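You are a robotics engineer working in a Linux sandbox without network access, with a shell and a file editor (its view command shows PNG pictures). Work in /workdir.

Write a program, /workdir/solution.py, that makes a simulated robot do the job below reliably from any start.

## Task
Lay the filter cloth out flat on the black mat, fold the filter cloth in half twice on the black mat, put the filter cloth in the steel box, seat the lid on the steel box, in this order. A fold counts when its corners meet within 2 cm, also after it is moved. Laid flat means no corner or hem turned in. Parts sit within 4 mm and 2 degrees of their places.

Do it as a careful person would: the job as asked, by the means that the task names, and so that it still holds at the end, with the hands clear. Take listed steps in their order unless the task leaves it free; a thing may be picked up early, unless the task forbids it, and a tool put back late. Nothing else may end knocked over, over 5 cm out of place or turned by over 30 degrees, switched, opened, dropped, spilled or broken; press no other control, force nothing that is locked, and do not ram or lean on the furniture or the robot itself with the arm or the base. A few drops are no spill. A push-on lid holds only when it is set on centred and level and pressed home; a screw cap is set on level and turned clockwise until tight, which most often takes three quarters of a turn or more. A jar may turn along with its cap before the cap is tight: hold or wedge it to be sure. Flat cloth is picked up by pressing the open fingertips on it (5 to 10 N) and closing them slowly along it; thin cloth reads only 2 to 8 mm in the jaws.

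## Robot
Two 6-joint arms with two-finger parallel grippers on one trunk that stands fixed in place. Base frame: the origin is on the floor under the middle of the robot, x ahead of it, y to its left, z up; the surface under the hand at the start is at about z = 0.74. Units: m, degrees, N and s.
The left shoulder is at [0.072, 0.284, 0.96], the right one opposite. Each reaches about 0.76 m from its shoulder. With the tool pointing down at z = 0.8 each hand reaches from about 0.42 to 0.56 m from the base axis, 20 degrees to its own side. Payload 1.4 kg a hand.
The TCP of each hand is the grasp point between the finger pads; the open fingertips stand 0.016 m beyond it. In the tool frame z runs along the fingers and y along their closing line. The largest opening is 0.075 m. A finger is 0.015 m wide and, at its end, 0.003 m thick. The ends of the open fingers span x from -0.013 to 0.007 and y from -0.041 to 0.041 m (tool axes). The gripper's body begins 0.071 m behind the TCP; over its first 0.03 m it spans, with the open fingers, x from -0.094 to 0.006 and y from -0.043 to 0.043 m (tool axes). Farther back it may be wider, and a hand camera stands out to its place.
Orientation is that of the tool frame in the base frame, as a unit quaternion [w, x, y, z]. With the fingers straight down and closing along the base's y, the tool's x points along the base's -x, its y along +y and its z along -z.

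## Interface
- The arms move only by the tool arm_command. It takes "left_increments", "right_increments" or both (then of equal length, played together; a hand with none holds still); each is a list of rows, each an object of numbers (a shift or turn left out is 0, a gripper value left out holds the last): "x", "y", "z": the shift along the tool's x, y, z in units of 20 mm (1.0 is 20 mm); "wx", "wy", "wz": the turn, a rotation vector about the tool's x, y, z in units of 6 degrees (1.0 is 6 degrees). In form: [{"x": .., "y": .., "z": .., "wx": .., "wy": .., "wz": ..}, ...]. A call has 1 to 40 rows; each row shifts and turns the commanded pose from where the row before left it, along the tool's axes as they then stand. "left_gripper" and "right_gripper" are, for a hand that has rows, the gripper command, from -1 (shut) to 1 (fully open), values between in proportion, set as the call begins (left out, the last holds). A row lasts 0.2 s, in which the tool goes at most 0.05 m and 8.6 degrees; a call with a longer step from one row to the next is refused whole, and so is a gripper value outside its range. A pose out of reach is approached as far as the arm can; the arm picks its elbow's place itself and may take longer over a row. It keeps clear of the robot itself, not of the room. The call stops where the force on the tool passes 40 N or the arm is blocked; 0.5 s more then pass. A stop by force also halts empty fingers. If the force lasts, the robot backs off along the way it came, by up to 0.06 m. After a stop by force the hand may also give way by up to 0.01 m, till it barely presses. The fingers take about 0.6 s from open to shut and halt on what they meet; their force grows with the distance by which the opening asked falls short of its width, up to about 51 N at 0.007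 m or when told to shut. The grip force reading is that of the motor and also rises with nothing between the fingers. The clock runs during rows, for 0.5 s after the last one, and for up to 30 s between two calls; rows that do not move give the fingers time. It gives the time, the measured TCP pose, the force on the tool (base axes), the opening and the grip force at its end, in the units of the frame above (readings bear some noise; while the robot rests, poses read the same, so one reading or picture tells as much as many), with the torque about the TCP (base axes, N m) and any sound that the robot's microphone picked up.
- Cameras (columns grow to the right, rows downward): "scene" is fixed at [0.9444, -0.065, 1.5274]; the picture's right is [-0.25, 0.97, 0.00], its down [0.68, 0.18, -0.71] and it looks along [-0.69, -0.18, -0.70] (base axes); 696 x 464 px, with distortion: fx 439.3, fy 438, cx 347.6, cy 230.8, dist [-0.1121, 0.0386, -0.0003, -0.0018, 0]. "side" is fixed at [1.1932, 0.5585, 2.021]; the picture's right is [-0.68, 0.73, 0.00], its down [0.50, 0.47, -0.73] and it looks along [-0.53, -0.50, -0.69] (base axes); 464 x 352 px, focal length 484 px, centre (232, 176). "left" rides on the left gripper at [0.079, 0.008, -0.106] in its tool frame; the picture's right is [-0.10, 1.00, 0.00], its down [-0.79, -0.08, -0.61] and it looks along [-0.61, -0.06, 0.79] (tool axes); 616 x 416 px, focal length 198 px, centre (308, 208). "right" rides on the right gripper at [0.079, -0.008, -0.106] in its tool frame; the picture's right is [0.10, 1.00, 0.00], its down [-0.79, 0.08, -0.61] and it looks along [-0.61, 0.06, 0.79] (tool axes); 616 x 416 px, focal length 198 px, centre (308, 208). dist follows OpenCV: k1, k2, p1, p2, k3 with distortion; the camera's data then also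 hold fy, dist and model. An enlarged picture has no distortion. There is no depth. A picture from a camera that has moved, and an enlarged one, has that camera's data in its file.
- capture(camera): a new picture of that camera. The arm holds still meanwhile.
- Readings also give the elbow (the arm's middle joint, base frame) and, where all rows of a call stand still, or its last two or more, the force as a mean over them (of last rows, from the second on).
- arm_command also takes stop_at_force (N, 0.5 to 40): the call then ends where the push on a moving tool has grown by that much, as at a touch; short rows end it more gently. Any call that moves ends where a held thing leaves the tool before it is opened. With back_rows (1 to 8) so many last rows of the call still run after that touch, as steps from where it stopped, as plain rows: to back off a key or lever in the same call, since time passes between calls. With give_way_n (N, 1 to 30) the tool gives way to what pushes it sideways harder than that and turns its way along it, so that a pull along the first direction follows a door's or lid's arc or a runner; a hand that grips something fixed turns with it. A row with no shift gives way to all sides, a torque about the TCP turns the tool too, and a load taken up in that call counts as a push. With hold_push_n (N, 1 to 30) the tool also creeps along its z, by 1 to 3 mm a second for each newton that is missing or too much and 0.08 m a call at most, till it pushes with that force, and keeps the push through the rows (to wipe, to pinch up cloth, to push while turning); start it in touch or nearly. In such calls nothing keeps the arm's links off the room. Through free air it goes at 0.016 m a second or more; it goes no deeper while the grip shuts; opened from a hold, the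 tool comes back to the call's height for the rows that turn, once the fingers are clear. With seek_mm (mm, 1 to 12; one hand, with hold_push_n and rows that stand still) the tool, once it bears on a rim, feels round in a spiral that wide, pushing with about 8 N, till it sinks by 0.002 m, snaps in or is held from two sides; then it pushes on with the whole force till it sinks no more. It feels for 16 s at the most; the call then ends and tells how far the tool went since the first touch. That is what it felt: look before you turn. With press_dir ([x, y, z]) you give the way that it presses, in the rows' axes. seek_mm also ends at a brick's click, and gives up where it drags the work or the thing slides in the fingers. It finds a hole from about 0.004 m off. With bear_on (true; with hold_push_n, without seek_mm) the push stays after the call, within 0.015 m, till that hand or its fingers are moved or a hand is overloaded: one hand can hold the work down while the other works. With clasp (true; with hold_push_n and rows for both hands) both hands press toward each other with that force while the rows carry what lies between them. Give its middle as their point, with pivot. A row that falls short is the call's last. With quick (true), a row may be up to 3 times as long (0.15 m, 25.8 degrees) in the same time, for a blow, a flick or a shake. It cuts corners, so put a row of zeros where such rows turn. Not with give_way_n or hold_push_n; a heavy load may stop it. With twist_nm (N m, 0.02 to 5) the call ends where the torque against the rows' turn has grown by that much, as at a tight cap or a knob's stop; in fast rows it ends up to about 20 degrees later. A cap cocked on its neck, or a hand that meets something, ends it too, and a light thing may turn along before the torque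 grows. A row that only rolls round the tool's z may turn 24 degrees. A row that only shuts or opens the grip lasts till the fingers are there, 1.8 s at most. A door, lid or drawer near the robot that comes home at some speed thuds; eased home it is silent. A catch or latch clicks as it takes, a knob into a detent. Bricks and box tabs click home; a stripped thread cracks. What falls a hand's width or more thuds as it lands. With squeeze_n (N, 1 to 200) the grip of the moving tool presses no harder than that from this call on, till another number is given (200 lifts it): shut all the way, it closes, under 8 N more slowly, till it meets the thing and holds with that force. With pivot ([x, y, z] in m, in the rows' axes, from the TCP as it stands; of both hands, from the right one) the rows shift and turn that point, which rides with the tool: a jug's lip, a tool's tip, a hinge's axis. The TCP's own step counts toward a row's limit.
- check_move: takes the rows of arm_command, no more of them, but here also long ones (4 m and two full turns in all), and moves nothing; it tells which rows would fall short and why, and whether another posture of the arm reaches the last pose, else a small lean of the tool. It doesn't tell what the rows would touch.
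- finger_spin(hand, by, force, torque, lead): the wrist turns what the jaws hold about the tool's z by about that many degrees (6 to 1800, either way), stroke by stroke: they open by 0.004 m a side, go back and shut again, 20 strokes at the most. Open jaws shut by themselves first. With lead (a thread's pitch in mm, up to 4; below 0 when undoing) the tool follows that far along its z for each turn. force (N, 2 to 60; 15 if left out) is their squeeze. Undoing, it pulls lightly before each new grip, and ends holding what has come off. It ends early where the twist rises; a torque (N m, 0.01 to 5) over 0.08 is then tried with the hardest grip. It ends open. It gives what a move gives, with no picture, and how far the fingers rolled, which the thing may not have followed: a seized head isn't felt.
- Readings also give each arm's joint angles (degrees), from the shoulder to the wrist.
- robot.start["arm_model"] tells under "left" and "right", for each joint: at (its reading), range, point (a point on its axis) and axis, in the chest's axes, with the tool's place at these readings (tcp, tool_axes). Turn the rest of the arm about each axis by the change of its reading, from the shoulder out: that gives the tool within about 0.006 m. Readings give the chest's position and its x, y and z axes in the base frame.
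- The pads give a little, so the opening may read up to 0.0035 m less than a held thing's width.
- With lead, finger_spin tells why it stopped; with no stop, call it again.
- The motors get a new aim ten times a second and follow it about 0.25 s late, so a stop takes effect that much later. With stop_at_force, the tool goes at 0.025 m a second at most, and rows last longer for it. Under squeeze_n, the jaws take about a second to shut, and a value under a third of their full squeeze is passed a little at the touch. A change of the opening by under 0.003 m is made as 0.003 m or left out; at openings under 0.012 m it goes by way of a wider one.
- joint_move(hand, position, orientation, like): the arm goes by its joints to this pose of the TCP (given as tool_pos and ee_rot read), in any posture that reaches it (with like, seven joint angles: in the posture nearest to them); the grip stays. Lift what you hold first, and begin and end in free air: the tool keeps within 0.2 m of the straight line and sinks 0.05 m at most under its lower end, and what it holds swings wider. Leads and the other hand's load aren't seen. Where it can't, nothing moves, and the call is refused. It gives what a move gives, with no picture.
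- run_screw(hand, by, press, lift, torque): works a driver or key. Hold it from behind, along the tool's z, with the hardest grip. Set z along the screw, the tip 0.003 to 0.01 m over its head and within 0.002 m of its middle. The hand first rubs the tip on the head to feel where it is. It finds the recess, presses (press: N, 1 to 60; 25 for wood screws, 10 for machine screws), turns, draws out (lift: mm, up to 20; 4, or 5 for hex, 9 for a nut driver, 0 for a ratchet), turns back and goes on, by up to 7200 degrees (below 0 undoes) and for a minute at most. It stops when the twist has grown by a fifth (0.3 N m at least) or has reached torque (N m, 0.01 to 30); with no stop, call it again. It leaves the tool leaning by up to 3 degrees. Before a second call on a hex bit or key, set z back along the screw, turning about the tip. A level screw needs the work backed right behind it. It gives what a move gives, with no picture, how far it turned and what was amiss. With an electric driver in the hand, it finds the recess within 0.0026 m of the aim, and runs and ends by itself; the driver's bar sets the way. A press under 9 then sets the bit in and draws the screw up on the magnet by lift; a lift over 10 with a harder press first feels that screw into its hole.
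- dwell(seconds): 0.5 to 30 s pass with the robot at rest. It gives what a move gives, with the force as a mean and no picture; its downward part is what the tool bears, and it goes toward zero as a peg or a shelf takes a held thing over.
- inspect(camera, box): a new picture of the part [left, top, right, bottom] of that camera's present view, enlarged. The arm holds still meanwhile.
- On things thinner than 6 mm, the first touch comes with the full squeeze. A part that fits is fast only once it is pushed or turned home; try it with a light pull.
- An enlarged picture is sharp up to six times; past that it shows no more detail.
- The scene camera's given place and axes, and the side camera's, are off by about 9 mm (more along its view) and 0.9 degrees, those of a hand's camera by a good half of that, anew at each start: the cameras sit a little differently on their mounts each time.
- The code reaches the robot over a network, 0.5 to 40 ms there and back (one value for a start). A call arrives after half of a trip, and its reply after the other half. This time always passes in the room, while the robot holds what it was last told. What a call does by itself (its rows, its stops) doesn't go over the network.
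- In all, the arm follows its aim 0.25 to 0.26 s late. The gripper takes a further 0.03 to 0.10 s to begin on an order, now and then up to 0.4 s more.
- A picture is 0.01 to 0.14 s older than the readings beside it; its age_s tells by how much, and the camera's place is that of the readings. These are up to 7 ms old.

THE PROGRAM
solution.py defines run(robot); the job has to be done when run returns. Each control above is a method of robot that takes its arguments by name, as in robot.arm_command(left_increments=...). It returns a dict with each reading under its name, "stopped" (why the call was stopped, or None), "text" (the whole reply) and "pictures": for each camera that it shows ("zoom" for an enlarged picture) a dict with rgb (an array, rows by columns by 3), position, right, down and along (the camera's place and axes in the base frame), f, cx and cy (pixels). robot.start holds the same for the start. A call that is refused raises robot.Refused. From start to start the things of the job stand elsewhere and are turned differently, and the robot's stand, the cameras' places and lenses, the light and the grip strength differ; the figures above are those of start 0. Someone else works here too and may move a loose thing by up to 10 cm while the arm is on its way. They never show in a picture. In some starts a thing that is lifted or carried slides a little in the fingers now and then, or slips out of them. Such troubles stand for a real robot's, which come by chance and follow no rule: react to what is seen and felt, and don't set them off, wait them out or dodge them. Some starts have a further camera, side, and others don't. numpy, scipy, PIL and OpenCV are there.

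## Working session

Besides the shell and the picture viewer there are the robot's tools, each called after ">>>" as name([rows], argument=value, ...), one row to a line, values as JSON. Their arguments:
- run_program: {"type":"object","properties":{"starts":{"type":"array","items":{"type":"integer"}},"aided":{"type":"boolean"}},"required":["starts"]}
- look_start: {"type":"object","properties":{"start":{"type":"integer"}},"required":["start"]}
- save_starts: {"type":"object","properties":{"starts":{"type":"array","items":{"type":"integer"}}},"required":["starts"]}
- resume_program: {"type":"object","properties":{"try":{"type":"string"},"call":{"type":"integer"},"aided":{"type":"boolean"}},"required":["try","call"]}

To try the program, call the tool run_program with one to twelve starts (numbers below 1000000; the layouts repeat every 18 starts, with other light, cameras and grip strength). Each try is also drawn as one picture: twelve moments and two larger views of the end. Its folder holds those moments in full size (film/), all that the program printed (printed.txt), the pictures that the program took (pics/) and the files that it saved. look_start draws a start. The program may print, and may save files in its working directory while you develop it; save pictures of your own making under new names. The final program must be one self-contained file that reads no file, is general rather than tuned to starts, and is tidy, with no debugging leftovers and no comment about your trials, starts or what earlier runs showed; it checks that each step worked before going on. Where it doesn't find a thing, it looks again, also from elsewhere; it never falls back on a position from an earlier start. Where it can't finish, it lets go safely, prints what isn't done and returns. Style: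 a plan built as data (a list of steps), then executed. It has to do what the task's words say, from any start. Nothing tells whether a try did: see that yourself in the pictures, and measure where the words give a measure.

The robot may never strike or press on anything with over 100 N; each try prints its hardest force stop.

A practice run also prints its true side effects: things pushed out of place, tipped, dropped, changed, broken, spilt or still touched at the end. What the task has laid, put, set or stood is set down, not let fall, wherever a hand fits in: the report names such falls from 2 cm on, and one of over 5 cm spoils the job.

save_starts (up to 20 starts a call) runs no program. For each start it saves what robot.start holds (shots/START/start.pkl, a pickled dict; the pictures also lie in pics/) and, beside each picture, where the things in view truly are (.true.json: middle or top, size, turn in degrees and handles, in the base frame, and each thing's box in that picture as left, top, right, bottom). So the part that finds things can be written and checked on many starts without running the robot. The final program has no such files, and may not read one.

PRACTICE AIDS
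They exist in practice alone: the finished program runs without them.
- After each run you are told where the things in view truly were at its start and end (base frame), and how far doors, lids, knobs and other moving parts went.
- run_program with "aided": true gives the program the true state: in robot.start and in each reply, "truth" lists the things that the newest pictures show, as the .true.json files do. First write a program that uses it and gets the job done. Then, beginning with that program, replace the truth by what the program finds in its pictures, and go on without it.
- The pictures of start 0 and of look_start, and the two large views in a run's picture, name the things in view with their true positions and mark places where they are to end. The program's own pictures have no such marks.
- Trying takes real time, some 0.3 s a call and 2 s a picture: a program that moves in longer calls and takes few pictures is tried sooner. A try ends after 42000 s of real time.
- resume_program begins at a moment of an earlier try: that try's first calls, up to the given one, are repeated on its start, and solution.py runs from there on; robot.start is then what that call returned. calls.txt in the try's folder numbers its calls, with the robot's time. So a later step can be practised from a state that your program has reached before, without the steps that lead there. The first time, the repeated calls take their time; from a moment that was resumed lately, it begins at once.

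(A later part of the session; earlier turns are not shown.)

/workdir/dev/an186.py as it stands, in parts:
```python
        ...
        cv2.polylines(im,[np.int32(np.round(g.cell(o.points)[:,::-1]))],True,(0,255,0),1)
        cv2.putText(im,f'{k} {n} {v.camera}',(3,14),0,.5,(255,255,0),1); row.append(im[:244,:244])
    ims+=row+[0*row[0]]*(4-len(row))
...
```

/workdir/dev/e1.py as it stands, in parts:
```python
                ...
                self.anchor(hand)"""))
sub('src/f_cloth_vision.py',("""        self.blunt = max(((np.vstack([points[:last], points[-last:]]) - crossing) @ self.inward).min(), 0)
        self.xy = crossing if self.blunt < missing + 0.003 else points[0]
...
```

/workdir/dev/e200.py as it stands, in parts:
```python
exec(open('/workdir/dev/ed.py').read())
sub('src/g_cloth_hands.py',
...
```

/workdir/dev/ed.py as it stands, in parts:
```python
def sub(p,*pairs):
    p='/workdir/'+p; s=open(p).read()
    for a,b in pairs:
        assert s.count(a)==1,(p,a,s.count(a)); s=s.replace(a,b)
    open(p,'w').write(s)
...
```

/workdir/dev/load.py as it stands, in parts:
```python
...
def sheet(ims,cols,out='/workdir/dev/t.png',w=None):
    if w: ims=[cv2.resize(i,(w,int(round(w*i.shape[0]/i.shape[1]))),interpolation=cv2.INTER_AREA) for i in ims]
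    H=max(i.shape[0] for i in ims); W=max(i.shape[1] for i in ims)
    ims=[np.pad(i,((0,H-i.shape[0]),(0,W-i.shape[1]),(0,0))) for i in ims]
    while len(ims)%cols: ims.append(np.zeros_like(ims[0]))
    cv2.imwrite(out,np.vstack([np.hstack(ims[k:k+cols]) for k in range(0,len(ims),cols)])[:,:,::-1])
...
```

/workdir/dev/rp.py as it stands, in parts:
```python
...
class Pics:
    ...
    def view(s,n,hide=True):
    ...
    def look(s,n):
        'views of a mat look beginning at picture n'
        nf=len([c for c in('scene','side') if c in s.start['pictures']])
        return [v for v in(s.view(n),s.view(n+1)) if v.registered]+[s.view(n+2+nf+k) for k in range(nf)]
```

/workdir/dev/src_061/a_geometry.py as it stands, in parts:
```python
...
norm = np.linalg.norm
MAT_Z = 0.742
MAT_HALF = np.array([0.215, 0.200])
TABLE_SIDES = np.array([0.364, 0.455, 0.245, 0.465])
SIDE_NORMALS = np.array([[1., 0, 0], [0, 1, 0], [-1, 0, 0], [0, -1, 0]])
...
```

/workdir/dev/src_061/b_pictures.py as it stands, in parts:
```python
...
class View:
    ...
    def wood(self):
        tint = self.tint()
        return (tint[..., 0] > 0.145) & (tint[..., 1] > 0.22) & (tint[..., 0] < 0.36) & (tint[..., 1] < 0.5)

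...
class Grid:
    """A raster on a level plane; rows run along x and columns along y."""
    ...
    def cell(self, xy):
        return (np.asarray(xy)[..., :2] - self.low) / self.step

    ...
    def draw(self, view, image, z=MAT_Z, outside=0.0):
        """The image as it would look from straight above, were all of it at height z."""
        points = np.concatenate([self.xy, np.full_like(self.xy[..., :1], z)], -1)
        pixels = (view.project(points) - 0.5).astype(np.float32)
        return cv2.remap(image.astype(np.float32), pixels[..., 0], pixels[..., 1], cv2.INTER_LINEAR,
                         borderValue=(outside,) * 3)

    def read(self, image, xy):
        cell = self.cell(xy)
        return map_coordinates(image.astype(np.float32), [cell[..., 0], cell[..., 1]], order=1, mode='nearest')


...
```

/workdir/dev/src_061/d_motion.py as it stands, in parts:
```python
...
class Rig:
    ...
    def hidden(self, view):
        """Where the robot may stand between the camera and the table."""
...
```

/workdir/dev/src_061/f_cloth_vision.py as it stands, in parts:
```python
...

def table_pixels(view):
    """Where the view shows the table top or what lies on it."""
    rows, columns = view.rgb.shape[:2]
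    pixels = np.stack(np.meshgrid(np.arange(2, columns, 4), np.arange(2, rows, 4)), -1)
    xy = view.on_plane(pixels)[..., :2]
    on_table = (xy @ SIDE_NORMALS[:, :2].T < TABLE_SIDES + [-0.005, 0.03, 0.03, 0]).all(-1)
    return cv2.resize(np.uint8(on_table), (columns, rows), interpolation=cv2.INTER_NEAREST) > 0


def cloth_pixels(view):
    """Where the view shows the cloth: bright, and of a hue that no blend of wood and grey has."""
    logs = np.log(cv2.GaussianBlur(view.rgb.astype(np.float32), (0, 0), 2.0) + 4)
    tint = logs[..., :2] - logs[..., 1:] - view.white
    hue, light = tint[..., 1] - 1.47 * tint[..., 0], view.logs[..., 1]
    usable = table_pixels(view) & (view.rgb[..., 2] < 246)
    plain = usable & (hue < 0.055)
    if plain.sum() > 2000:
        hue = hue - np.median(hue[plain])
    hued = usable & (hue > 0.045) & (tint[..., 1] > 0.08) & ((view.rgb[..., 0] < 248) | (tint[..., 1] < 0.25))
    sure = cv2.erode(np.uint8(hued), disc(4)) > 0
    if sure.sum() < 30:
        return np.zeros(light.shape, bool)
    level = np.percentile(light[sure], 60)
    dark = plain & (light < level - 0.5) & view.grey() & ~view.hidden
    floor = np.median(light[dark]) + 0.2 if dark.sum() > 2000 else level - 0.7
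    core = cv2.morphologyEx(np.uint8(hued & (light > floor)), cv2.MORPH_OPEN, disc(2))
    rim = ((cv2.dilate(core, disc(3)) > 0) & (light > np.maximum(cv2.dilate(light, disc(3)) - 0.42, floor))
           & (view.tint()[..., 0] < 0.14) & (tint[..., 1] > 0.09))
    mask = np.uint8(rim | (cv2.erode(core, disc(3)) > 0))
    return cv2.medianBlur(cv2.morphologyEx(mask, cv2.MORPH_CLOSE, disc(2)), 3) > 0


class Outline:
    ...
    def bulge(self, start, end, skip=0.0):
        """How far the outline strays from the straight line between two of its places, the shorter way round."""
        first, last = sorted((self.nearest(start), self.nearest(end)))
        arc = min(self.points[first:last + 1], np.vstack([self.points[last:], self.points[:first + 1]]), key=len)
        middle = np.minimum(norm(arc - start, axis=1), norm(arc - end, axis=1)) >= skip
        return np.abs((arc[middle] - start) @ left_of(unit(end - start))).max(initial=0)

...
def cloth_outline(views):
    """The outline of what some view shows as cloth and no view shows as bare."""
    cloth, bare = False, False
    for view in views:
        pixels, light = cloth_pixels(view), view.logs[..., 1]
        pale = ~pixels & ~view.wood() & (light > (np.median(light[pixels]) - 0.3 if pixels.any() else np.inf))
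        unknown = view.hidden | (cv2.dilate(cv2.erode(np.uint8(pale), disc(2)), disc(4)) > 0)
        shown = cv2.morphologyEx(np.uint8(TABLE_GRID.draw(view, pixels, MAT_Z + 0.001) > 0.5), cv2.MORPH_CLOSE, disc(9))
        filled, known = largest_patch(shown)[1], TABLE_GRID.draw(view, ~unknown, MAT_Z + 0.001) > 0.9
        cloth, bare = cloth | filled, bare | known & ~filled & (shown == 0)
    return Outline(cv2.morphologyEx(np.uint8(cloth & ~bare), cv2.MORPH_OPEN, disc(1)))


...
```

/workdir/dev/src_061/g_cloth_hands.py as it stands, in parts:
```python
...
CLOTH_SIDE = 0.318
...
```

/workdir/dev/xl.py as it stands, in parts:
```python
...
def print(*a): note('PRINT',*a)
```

View /workdir/dev/t.png

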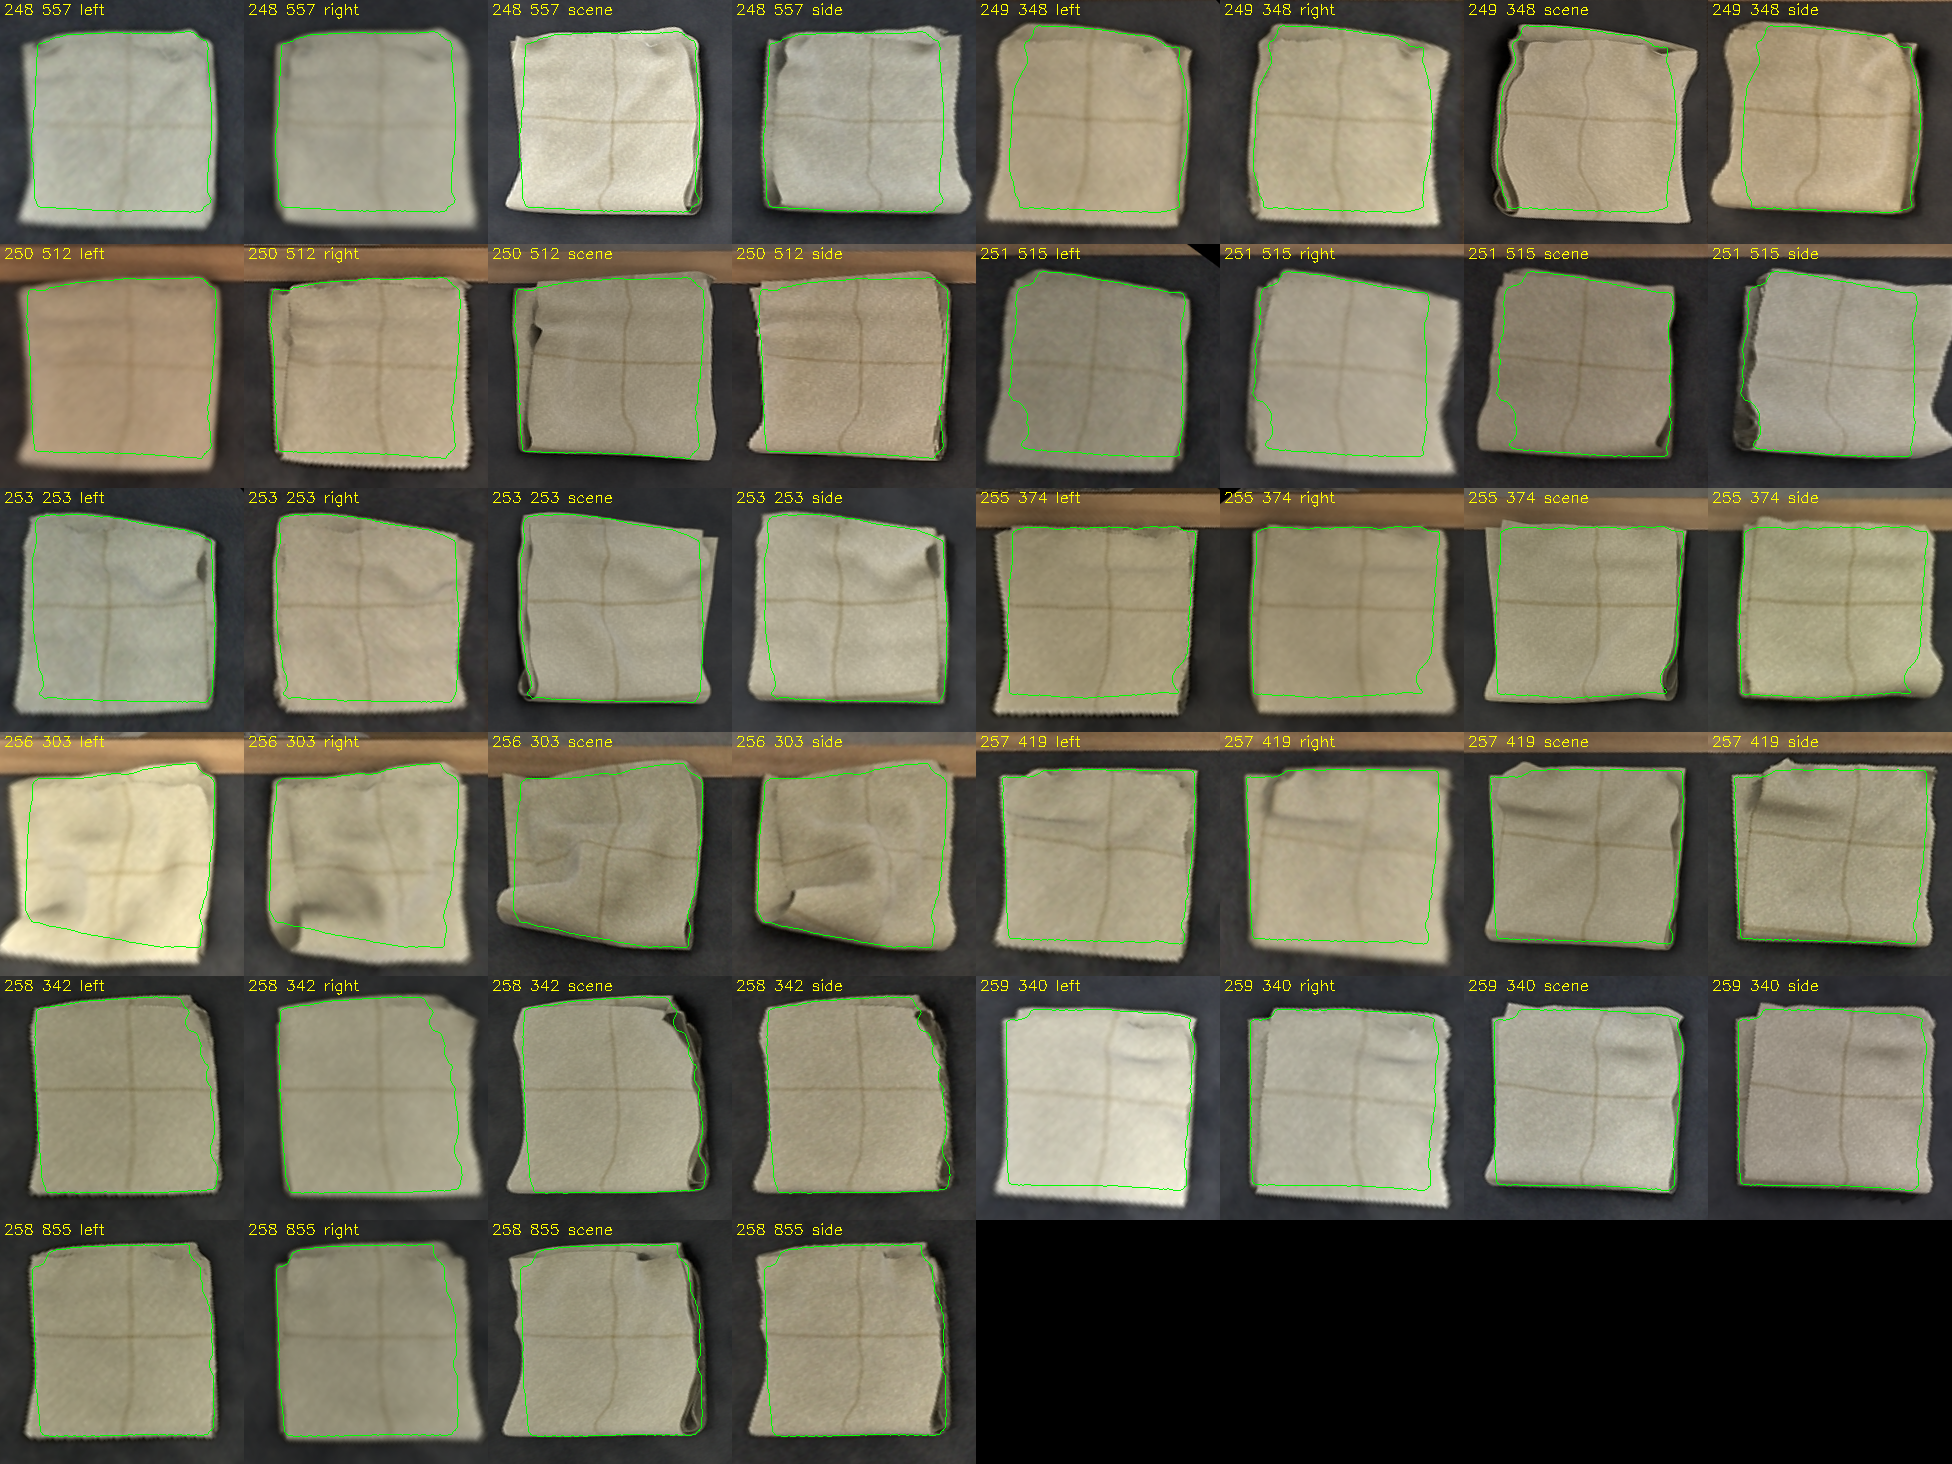

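```bash
cd /workdir; cat > dev/an187.py <<'E'
exec(open('/workdir/dev/rp.py').read())
A={254:[107,144,180,206,231,267,308,344,383,408,443,468,506,541,565,600,623],258:[427,453,478,506,541,576,604],249:[130,167],250:[141,166,232,268],255:[166,203],259:[105,146,171,207],248:[167,193],251:[140],257:[195,223]}
L=[(k,n) for k,ns in A.items() for n in ns]; PP={}
for k,n in L[int(sys.argv[1])::2]:
    P=PP.setdefault(k,None) or Pics(f'061_start{k}'); PP[k]=P; V=P.look(n); o=cloth_outline(V)
    if o.area<.8*CLOTH_SIDE**2: print(k,n,'area',round(o.area/CLOTH_SIDE**2,2)); continue
    quad=o.quad(np.array([1.,0])); sides=[(a.xy,b.xy,0.028+1.3*max(a.blunt,b.blunt)) for a,b in zip(quad,quad[1:]+quad[:1])]
    print(k,n,f'area {(1-o.area/CLOTH_SIDE**2)/.04:.2f} blunt {max(c.blunt/.042 for c in quad):.2f} over',np.array([(np.abs(c.xy)-MAT_HALF).max()/.02 for c in quad]).round(2),'side',np.array([(CLOTH_SIDE-norm(a-b))/.016 for a,b,_ in sides]).round(2),'bulge',np.array([o.bulge(*s)/.012 for s in sides]).round(2),'NL',(quad[0].xy*1e3).round(),flush=True)
E
(timeout 560 python3 dev/an187.py 0 >/tmp/a0 & timeout 560 python3 dev/an187.py 1 >/tmp/a1; wait); sort /tmp/a0 /tmp/a1
```

```text
248 167 area 0.61
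248 193 area 0.63
249 130 area -0.95 blunt 0.21 over [-0.62 -0.14 -3.32 -2.18] side [-0.51 -0.33 -0.13 -0.31] bulge [0.14 0.33 0.43 0.37] NL [-180.  188.]
249 167 area -0.86 blunt 0.15 over [-1.03 -0.61 -3.3  -1.85] side [-0.32 -0.24 -0.16  0.59] bulge [0.19 0.23 1.1  0.42] NL [-184.  179.]
250 141 area -0.12 blunt 0.30 over [-0.18  0.23 -4.72 -0.66] side [-0.36  0.48 -0.32 -0.49] bulge [0.68 0.13 1.07 0.26] NL [-210.  196.]
250 166 area -0.23 blunt 0.44 over [-0.46 -1.27 -2.53 -0.14] side [-0.41 -0.39 -0.11 -0.23] bulge [0.2  0.26 1.62 0.18] NL [-206.  181.]
250 232 area -0.31 blunt 0.52 over [-0.71 -1.54 -2.44  0.14] side [ 0.17 -0.17 -0.38 -0.2 ] bulge [0.16 0.41 1.08 0.32] NL [-193.  186.]
250 268 area -0.22 blunt 0.37 over [-0.71 -1.54 -2.43  0.35] side [ 0.09 -0.19 -0.46 -0.45] bulge [0.16 0.37 1.68 0.28] NL [-193.  186.]
251 140 area -0.95 blunt 0.15 over [-1.19 -1.82 -2.86 -2.14] side [ 0.1   0.72 -0.3  -0.23] bulge [1.13 0.36 0.27 0.48] NL [-174.  176.]
254 107 area -0.70 blunt 0.42 over [-0.2  -0.86 -2.98 -0.56] side [-0.55 -0.33 -0.22 -0.34] bulge [0.14 0.23 0.43 0.34] NL [-200.  196.]
254 144 area -0.58 blunt 0.33 over [-0.15 -0.29 -3.43 -0.45] side [-0.36 -0.48 -0.13 -0.32] bulge [0.48 0.63 0.93 0.18] NL [-211.  197.]
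254 180 area -0.65 blunt 0.33 over [ 0.18 -0.22 -3.28 -0.4 ] side [-0.63 -0.75 -0.14 -0.19] bulge [0.19 0.56 1.52 0.29] NL [-219.  195.]
254 206 area -0.79 blunt 0.13 over [-0.34 -1.37 -2.43  0.38] side [-0.15 -0.4  -0.48  0.29] bulge [0.17 1.19 0.54 0.33] NL [-203.  193.]
254 231 area -0.76 blunt 0.35 over [ 0.06 -0.65 -3.27 -0.07] side [-0.26 -0.26  0.3  -0.48] bulge [0.1  0.74 0.38 0.23] NL [-203.  201.]
254 267 area -1.02 blunt 0.29 over [-0.07 -0.53 -3.39  0.02] side [-0.55 -0.22 -0.14 -0.27] bulge [0.15 0.2  0.33 0.17] NL [-214.  198.]
254 308 area -0.95 blunt 0.36 over [-0.47 -1.57 -2.33  0.25] side [-0.35 -0.29 -0.27  0.03] bulge [0.2  0.65 0.49 0.18] NL [-198.  191.]
254 344 area -1.07 blunt 0.30 over [-0.44 -1.45 -2.28  0.5 ] side [-0.4  -0.52 -0.5  -0.03] bulge [0.15 0.93 0.49 0.17] NL [-198.  191.]
254 383 area -0.55 blunt 0.43 over [ 0.51 -1.49 -2.7   0.5 ] side [-0.17  0.09 -0.64 -0.47] bulge [0.76 1.18 1.04 0.19] NL [-201.  210.]
254 408 area -1.02 blunt 0.37 over [ 0.   -0.8  -2.97  0.36] side [-0.3  -0.42 -0.22 -0.14] bulge [0.18 0.29 0.47 0.21] NL [-215.  189.]
254 443 area -0.86 blunt 0.88 over [ 0.31 -1.35 -0.74  1.13] side [-0.18 -2.53 -0.79  0.16] bulge [0.3  1.08 2.89 0.14] NL [-221.  183.]
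254 468 area -0.65 blunt 0.41 over [-0.52 -0.69 -3.27 -0.39] side [ 0.   -0.18 -0.03 -0.15] bulge [0.36 0.51 0.81 0.34] NL [-198.  190.]
254 506 area -0.65 blunt 0.43 over [ 0.41 -0.02 -3.9  -0.32] side [-0.46 -0.23 -0.08  0.03] bulge [0.12 0.2  0.66 0.21] NL [-223.  199.]
254 541 area -0.78 blunt 0.39 over [ 1.26  0.72 -4.15 -0.27] side [-0.57 -0.86  0.29 -0.23] bulge [0.4  0.27 0.87 0.43] NL [-240.  201.]
254 565 area -0.76 blunt 0.47 over [-0.72 -1.55 -2.33  0.33] side [-0.46 -0.33 -0.27 -0.14] bulge [0.3  1.18 0.56 0.33] NL [-201.  184.]
254 600 area -0.91 blunt 0.33 over [-0.6  -1.89 -2.07  0.77] side [-0.26 -0.18 -1.6   0.08] bulge [0.36 2.14 0.44 0.27] NL [-203.  180.]
254 623 area -0.68 blunt 0.36 over [ 0.03 -0.56 -3.17 -0.47] side [ 0.3  -0.47 -0.43  0.35] bulge [0.19 0.6  0.89 0.14] NL [-198.  201.]
255 166 area -0.47 blunt 0.38 over [ 0.87 -0.84 -3.33  0.12] side [-0.55  0.09 -0.06 -0.29] bulge [0.39 0.3  0.36 0.41] NL [-232.  184.]
255 203 area -0.56 blunt 0.30 over [ 1.16 -0.63 -3.53  0.12] side [-0.57  0.05 -0.11 -0.38] bulge [0.29 0.22 0.24 0.43] NL [-238.  185.]
257 195 area 0.47
257 223 area 2.14 blunt 0.36 over [-1.28 -2.11 -1.81 -1.63] side [-0.48 -0.31  1.54  4.31] bulge [1.06 0.49 1.64 0.99] NL [-189.  136.]
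258 427 area 0.6
258 453 area 4.72 blunt 0.69 over [-1.29 -1.12 -2.05 -4.35] side [1.61 2.15 1.38 1.92] bulge [0.24 0.4  1.42 0.32] NL [-117.  174.]
258 478 area 1.63 blunt 0.41 over [-1.72 -0.84 -1.39 -3.02] side [-0.32  1.06  0.28  1.86] bulge [0.62 0.64 0.7  0.1 ] NL [-122.  166.]
258 506 area -0.69 blunt 0.41 over [-1.79 -0.81 -1.53 -2.25] side [-0.58  0.1  -0.14 -0.11] bulge [0.38 0.17 0.26 0.17] NL [-128.  164.]
258 541 area -0.29 blunt 0.42 over [-1.18 -1.54 -1.93 -2.4 ] side [-0.23  0.04  0.06 -0.66] bulge [0.88 0.23 0.31 0.29] NL [-137.  176.]
258 576 area -0.16 blunt 0.30 over [-2.04 -1.59 -1.97 -3.27] side [-0.69  0.07 -0.01  1.51] bulge [0.32 0.28 1.09 0.24] NL [-146.  159.]
258 604 area -1.10 blunt 0.43 over [-1.25 -0.43 -0.24 -2.45] side [-0.25 -0.04 -0.63 -0.5 ] bulge [0.56 0.19 0.48 0.25] NL [-116.  175.]
259 105 area -0.66 blunt 0.22 over [-1.43 -0.76 -0.98 -3.14] side [-0.1   0.03 -0.52  0.59] bulge [0.81 0.22 0.39 0.19] NL [-132.  171.]
259 146 area -0.54 blunt 0.38 over [-2.83 -1.88 -2.21 -1.74] side [-0.18 -0.01 -0.3   0.59] bulge [1.03 0.31 0.52 0.2 ] NL [-157.  143.]
259 171 area -0.82 blunt 0.39 over [-0.91 -0.72 -1.08 -2.85] side [-0.04 -0.23 -0.67 -0.43] bulge [0.37 0.25 0.36 0.39] NL [-142.  182.]
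259 207 area -0.68 blunt 0.38 over [-1.05 -0.72 -1.52 -2.38] side [-0.24 -0.33 -0.16 -0.84] bulge [0.31 0.21 1.12 0.24] NL [-144.  179.]
```

```bash
cd /workdir; cat > dev/an188.py <<'E'
exec(open('/workdir/dev/rp.py').read())
ims=[]; PP={}
for a in sys.argv[1:]:
  k,ns=a.split(':')
  for n in map(int,ns.split(',')):
    P=PP.setdefault(k,None) or Pics(f'061_start{k}'); PP[k]=P; V=P.look(n); o=cloth_outline(V)
    g=Grid(o.middle-.2,o.middle+.2,.00125); row=[]
    for v in V:
        im=np.ascontiguousarray(g.draw(v,np.where(v.hidden[...,None],v.rgb//2+np.uint8([0,0,100]),v.rgb),MAT_Z+.001).astype(np.uint8))
        own=cloth_outline([v])
        if len(own.points): cv2.polylines(im,[np.int32(np.round(g.cell(own.points)[:,::-1]))],True,(255,0,0),1)
        cv2.polylines(im,[np.int32(np.round(g.cell(o.points)[:,::-1]))],True,(0,255,0),1)
        cv2.putText(im,f'{k} {n} {v.camera}',(3,14),0,.5,(255,255,0),1); row.append(im[:320,:320])
    ims+=row+[0*row[0]]*(4-len(row))
sheet(ims,4)
E
python3 dev/an188.py 254:180,206,383,443,565,600
```

```text
(no output)
```

View /workdir/dev/t.png

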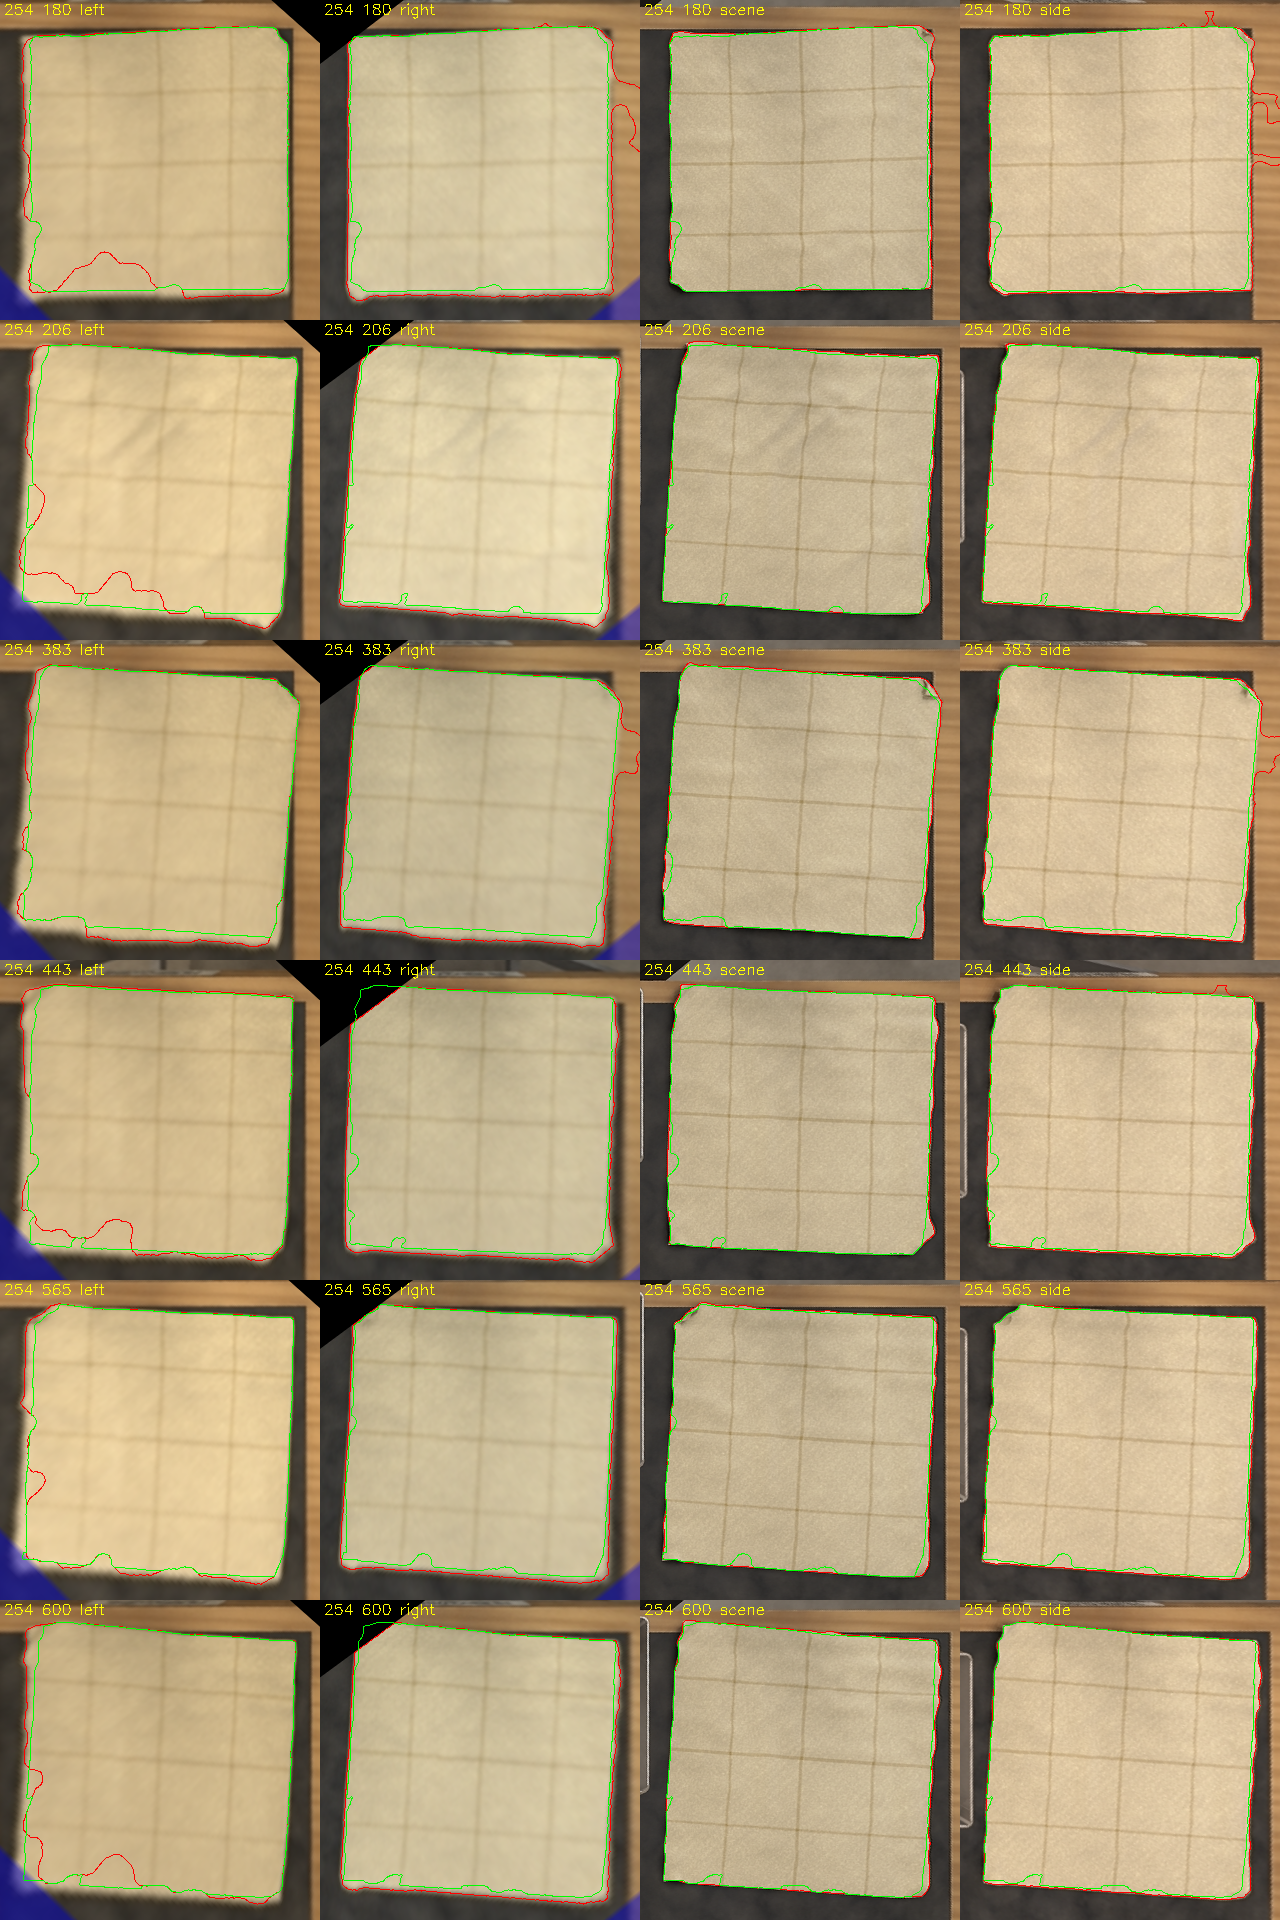

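```bash
cd /workdir; python3 dev/an188.py 249:167 250:141,166,268 259:146,207 251:140
```

```text
(no output)
```

View /workdir/dev/t.png

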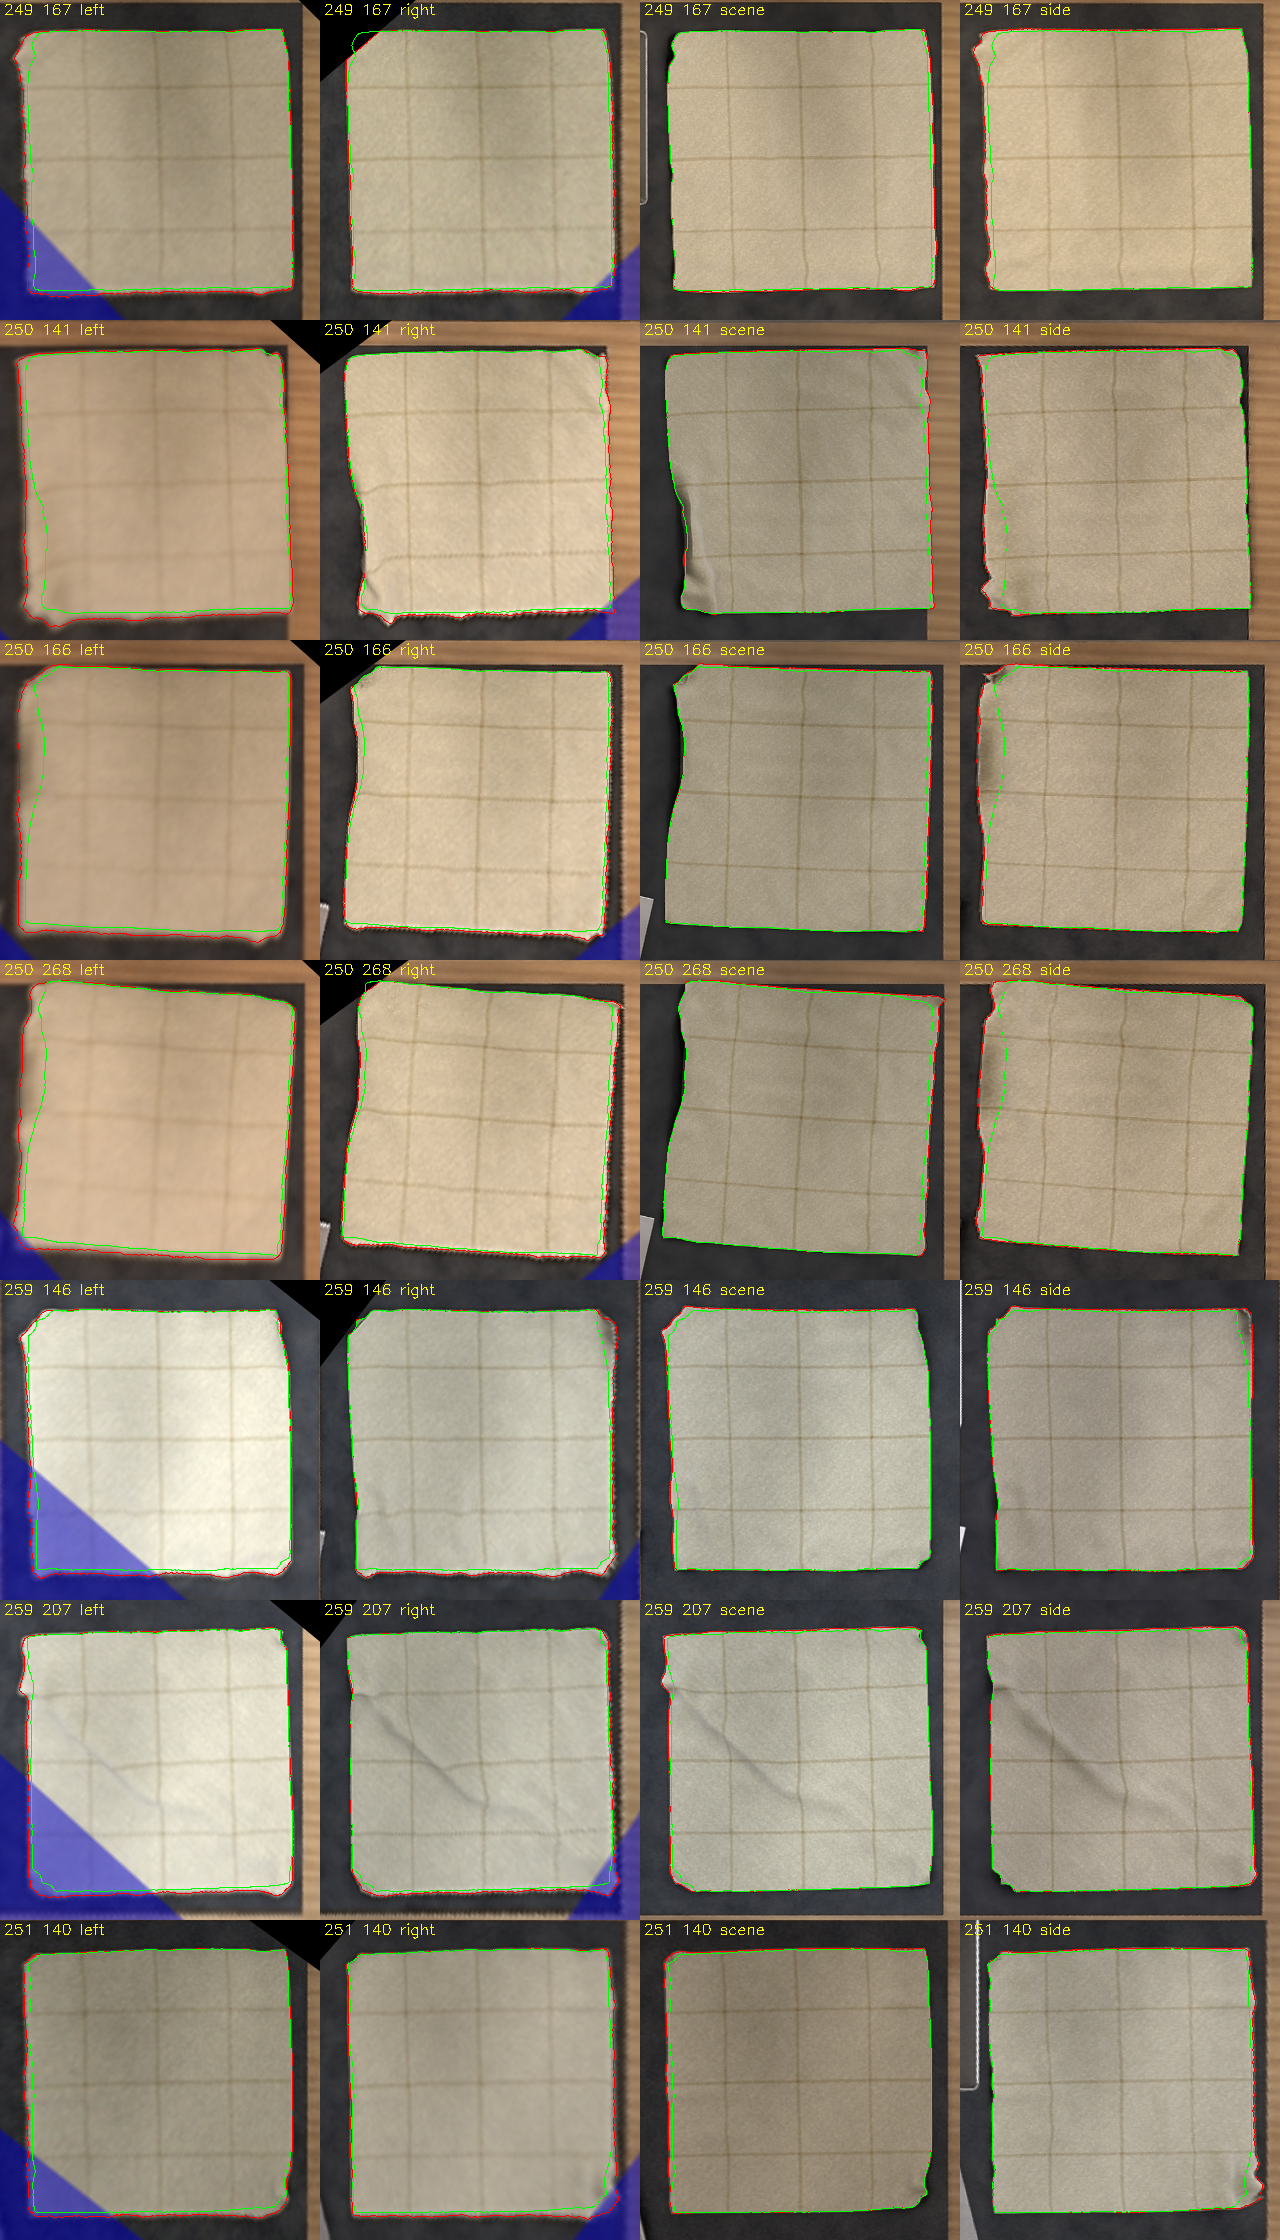

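```bash
cd /workdir; cat dev/ed.py; cat > /tmp/e.py <<'E'
exec(open('/workdir/dev/ed.py').read())
sub('src/f_cloth_vision.py',
('''def table_pixels(view):
    """Where the view shows the table top or what lies on it."""
''','''def pixels_within(view, sides):
    """Where the view shows the table top between these sides, or what lies on it."""
'''),
('''    on_table = (xy @ SIDE_NORMALS[:, :2].T < TABLE_SIDES + [-0.005, 0.03, 0.03, 0]).all(-1)
    return cv2.resize(np.uint8(on_table),''','''    within = (xy @ SIDE_NORMALS[:, :2].T < sides).all(-1)
    return cv2.resize(np.uint8(within),'''),
('usable = table_pixels(view) &','usable = pixels_within(view, TABLE_SIDES + [-0.005, 0.03, 0.03, 0]) &'),
('''        pale = ~pixels & ~view.wood() & (light > (np.median(light[pixels]) - 0.3 if pixels.any() else np.inf))
        unknown = view.hidden | (cv2''','''        wood = view.wood() & ~pixels_within(view, np.tile(MAT_HALF, 2) - 0.012)
        pale = ~pixels & ~wood & (light > (np.median(light[pixels]) - 0.3 if pixels.any() else np.inf))
        unknown = view.hidden | pale | (cv2'''))
E
python3 /tmp/e.py; grep -n table_pixels src/*.py dev/harness.py dev/x[lcs].py; cp /tmp/a0 /tmp/b0; cp /tmp/a1 /tmp/b1
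(timeout 560 python3 dev/an187.py 0 >/tmp/a0 & timeout 560 python3 dev/an187.py 1 >/tmp/a1; wait); sort /tmp/a0 /tmp/a1
```

```text
def sub(p,*pairs):
    p='/workdir/'+p; s=open(p).read()
    for a,b in pairs:
        assert s.count(a)==1,(p,a,s.count(a)); s=s.replace(a,b)
    open(p,'w').write(s)
def between(p,a,b,new):
    p='/workdir/'+p; s=open(p).read(); i=s.index(a); j=s.index(b,i+1) if b else len(s)
    open(p,'w').write(s[:i]+new+s[j:])
248 167 area 0.61
248 193 area 0.63
249 130 area -0.95 blunt 0.21 over [-0.62 -0.14 -3.3  -2.18] side [-0.51 -0.38 -0.15 -0.3 ] bulge [0.15 0.31 0.46 0.38] NL [-180.  188.]
249 167 area -0.86 blunt 0.15 over [-1.03 -0.61 -3.3  -1.85] side [-0.32 -0.24 -0.16  0.59] bulge [0.19 0.23 1.1  0.42] NL [-184.  179.]
250 141 area -0.12 blunt 0.30 over [-0.18  0.23 -4.72 -0.66] side [-0.36  0.48 -0.32 -0.49] bulge [0.68 0.13 1.07 0.26] NL [-210.  196.]
250 166 area -0.23 blunt 0.44 over [-0.46 -1.27 -2.53 -0.14] side [-0.41 -0.39 -0.11 -0.23] bulge [0.2  0.26 1.62 0.18] NL [-206.  181.]
250 232 area -0.31 blunt 0.52 over [-0.71 -1.54 -2.44  0.14] side [ 0.17 -0.17 -0.38 -0.2 ] bulge [0.16 0.41 1.08 0.32] NL [-193.  186.]
250 268 area -0.22 blunt 0.37 over [-0.71 -1.54 -2.43  0.35] side [ 0.09 -0.19 -0.46 -0.45] bulge [0.16 0.37 1.68 0.28] NL [-193.  186.]
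251 140 area -0.95 blunt 0.15 over [-1.19 -1.82 -2.85 -2.14] side [ 0.11  0.71 -0.3  -0.23] bulge [1.13 0.37 0.28 0.48] NL [-174.  176.]
254 107 area -0.78 blunt 0.42 over [-0.21 -0.87 -2.96 -0.56] side [-0.55 -0.36 -0.23 -0.34] bulge [0.14 0.14 0.39 0.34] NL [-200.  196.]
254 144 area -0.78 blunt 0.33 over [-0.15 -0.29 -3.44 -0.45] side [-0.36 -0.46 -0.12 -0.32] bulge [0.26 0.08 0.21 0.19] NL [-211.  197.]
254 180 area -0.80 blunt 0.32 over [ 0.17 -0.21 -3.54 -0.4 ] side [-0.62 -0.43 -0.16 -0.18] bulge [0.19 0.09 0.26 0.29] NL [-218.  195.]
254 206 area -0.87 blunt 0.07 over [-0.34 -1.37 -2.43  0.36] side [-0.14 -0.4  -0.41  0.27] bulge [0.16 0.28 0.52 0.32] NL [-202.  193.]
254 231 area -1.01 blunt 0.35 over [ 0.06 -0.66 -3.16  0.1 ] side [-0.3  -0.37 -0.3  -0.45] bulge [0.12 0.16 0.17 0.22] NL [-203.  201.]
254 267 area -1.06 blunt 0.30 over [-0.07 -0.53 -3.24  0.14] side [-0.55 -0.42 -0.29 -0.21] bulge [0.15 0.23 0.22 0.34] NL [-214.  198.]
254 308 area -1.06 blunt 0.36 over [-0.47 -1.59 -2.31  0.25] side [-0.35 -0.29 -0.31  0.03] bulge [0.21 0.13 0.48 0.17] NL [-198.  191.]
254 344 area -1.24 blunt 0.24 over [-0.45 -1.46 -2.28  0.5 ] side [-0.35 -0.5  -0.5  -0.05] bulge [0.13 0.17 0.46 0.17] NL [-198.  191.]
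254 383 area -0.89 blunt 0.42 over [ 0.49 -0.78 -2.92  0.5 ] side [-0.1  -0.55 -0.4  -0.45] bulge [0.29 0.15 0.31 0.19] NL [-201.  210.]
254 408 area -1.05 blunt 0.41 over [ 0.07 -0.8  -3.2   0.46] side [-0.39 -0.13 -0.35 -0.12] bulge [0.21 0.29 0.39 0.12] NL [-216.  189.]
254 443 area -1.04 blunt 0.21 over [ 0.35 -1.35 -2.78  1.13] side [-0.23  0.02 -0.47  0.15] bulge [0.29 0.22 0.66 0.17] NL [-222.  184.]
254 468 area -0.85 blunt 0.41 over [-0.52 -0.72 -3.12 -0.38] side [-0.29 -0.34 -0.42 -0.15] bulge [0.39 0.14 0.23 0.36] NL [-198.  190.]
254 506 area -0.77 blunt 0.44 over [ 0.41 -0.01 -3.89 -0.22] side [-0.43 -0.26 -0.24 -0.33] bulge [0.14 0.22 0.31 0.31] NL [-223.  199.]
254 541 area -0.93 blunt 0.38 over [ 1.23  0.62 -4.64  0.16] side [-0.52 -0.13 -0.31 -0.4 ] bulge [0.16 0.26 0.38 0.31] NL [-240.  201.]
254 565 area -0.98 blunt 0.48 over [-0.72 -1.57 -2.19  0.35] side [-0.46 -0.48 -0.36 -0.15] bulge [0.31 0.17 0.28 0.35] NL [-201.  185.]
254 600 area -1.08 blunt 0.20 over [-0.57 -1.9  -1.99  0.81] side [-0.29 -0.31 -0.63  0.06] bulge [0.37 0.08 0.36 0.33] NL [-204.  180.]
254 623 area -0.97 blunt 0.36 over [ 0.04 -0.46 -3.47 -0.47] side [-0.31 -0.21 -0.41  0.35] bulge [0.19 0.19 1.02 0.14] NL [-198.  201.]
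255 166 area -0.47 blunt 0.36 over [ 0.86 -0.83 -3.35  0.12] side [-0.53  0.09 -0.13 -0.3 ] bulge [0.37 0.26 0.35 0.41] NL [-232.  184.]
255 203 area -0.56 blunt 0.31 over [ 1.16 -0.65 -3.51  0.17] side [-0.6   0.05 -0.16 -0.37] bulge [0.31 0.23 0.25 0.49] NL [-238.  185.]
257 195 area 0.47
257 223 area 2.14 blunt 0.36 over [-1.28 -2.11 -1.81 -1.63] side [-0.48 -0.31  1.54  4.31] bulge [1.06 0.49 1.64 0.99] NL [-189.  136.]
258 427 area 0.6
258 453 area 4.72 blunt 0.69 over [-1.29 -1.12 -2.05 -4.35] side [1.61 2.15 1.38 1.92] bulge [0.24 0.4  1.42 0.32] NL [-117.  174.]
258 478 area 1.63 blunt 0.41 over [-1.72 -0.84 -1.39 -3.02] side [-0.32  1.06  0.28  1.86] bulge [0.62 0.64 0.7  0.1 ] NL [-122.  166.]
258 506 area -0.69 blunt 0.41 over [-1.79 -0.81 -1.53 -2.25] side [-0.58  0.1  -0.14 -0.11] bulge [0.38 0.17 0.26 0.17] NL [-128.  164.]
258 541 area -0.29 blunt 0.42 over [-1.18 -1.54 -1.93 -2.4 ] side [-0.23  0.04  0.06 -0.66] bulge [0.88 0.23 0.31 0.29] NL [-137.  176.]
258 576 area -0.16 blunt 0.30 over [-2.04 -1.58 -1.99 -3.27] side [-0.7   0.08 -0.03  1.51] bulge [0.31 0.25 1.11 0.24] NL [-146.  159.]
258 604 area -1.10 blunt 0.43 over [-1.25 -0.43 -0.24 -2.45] side [-0.25 -0.04 -0.63 -0.5 ] bulge [0.56 0.19 0.48 0.25] NL [-116.  175.]
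259 105 area -0.66 blunt 0.22 over [-1.43 -0.76 -0.98 -3.14] side [-0.1   0.03 -0.52  0.59] bulge [0.81 0.22 0.39 0.19] NL [-132.  171.]
259 146 area -0.54 blunt 0.38 over [-2.83 -1.88 -2.21 -1.74] side [-0.18 -0.01 -0.3   0.59] bulge [1.03 0.31 0.52 0.2 ] NL [-157.  143.]
259 171 area -0.82 blunt 0.39 over [-0.91 -0.72 -1.08 -2.85] side [-0.04 -0.23 -0.67 -0.43] bulge [0.37 0.25 0.36 0.39] NL [-142.  182.]
259 207 area -0.68 blunt 0.38 over [-1.05 -0.72 -1.52 -2.38] side [-0.24 -0.33 -0.16 -0.84] bulge [0.31 0.21 1.12 0.24] NL [-144.  179.]
```

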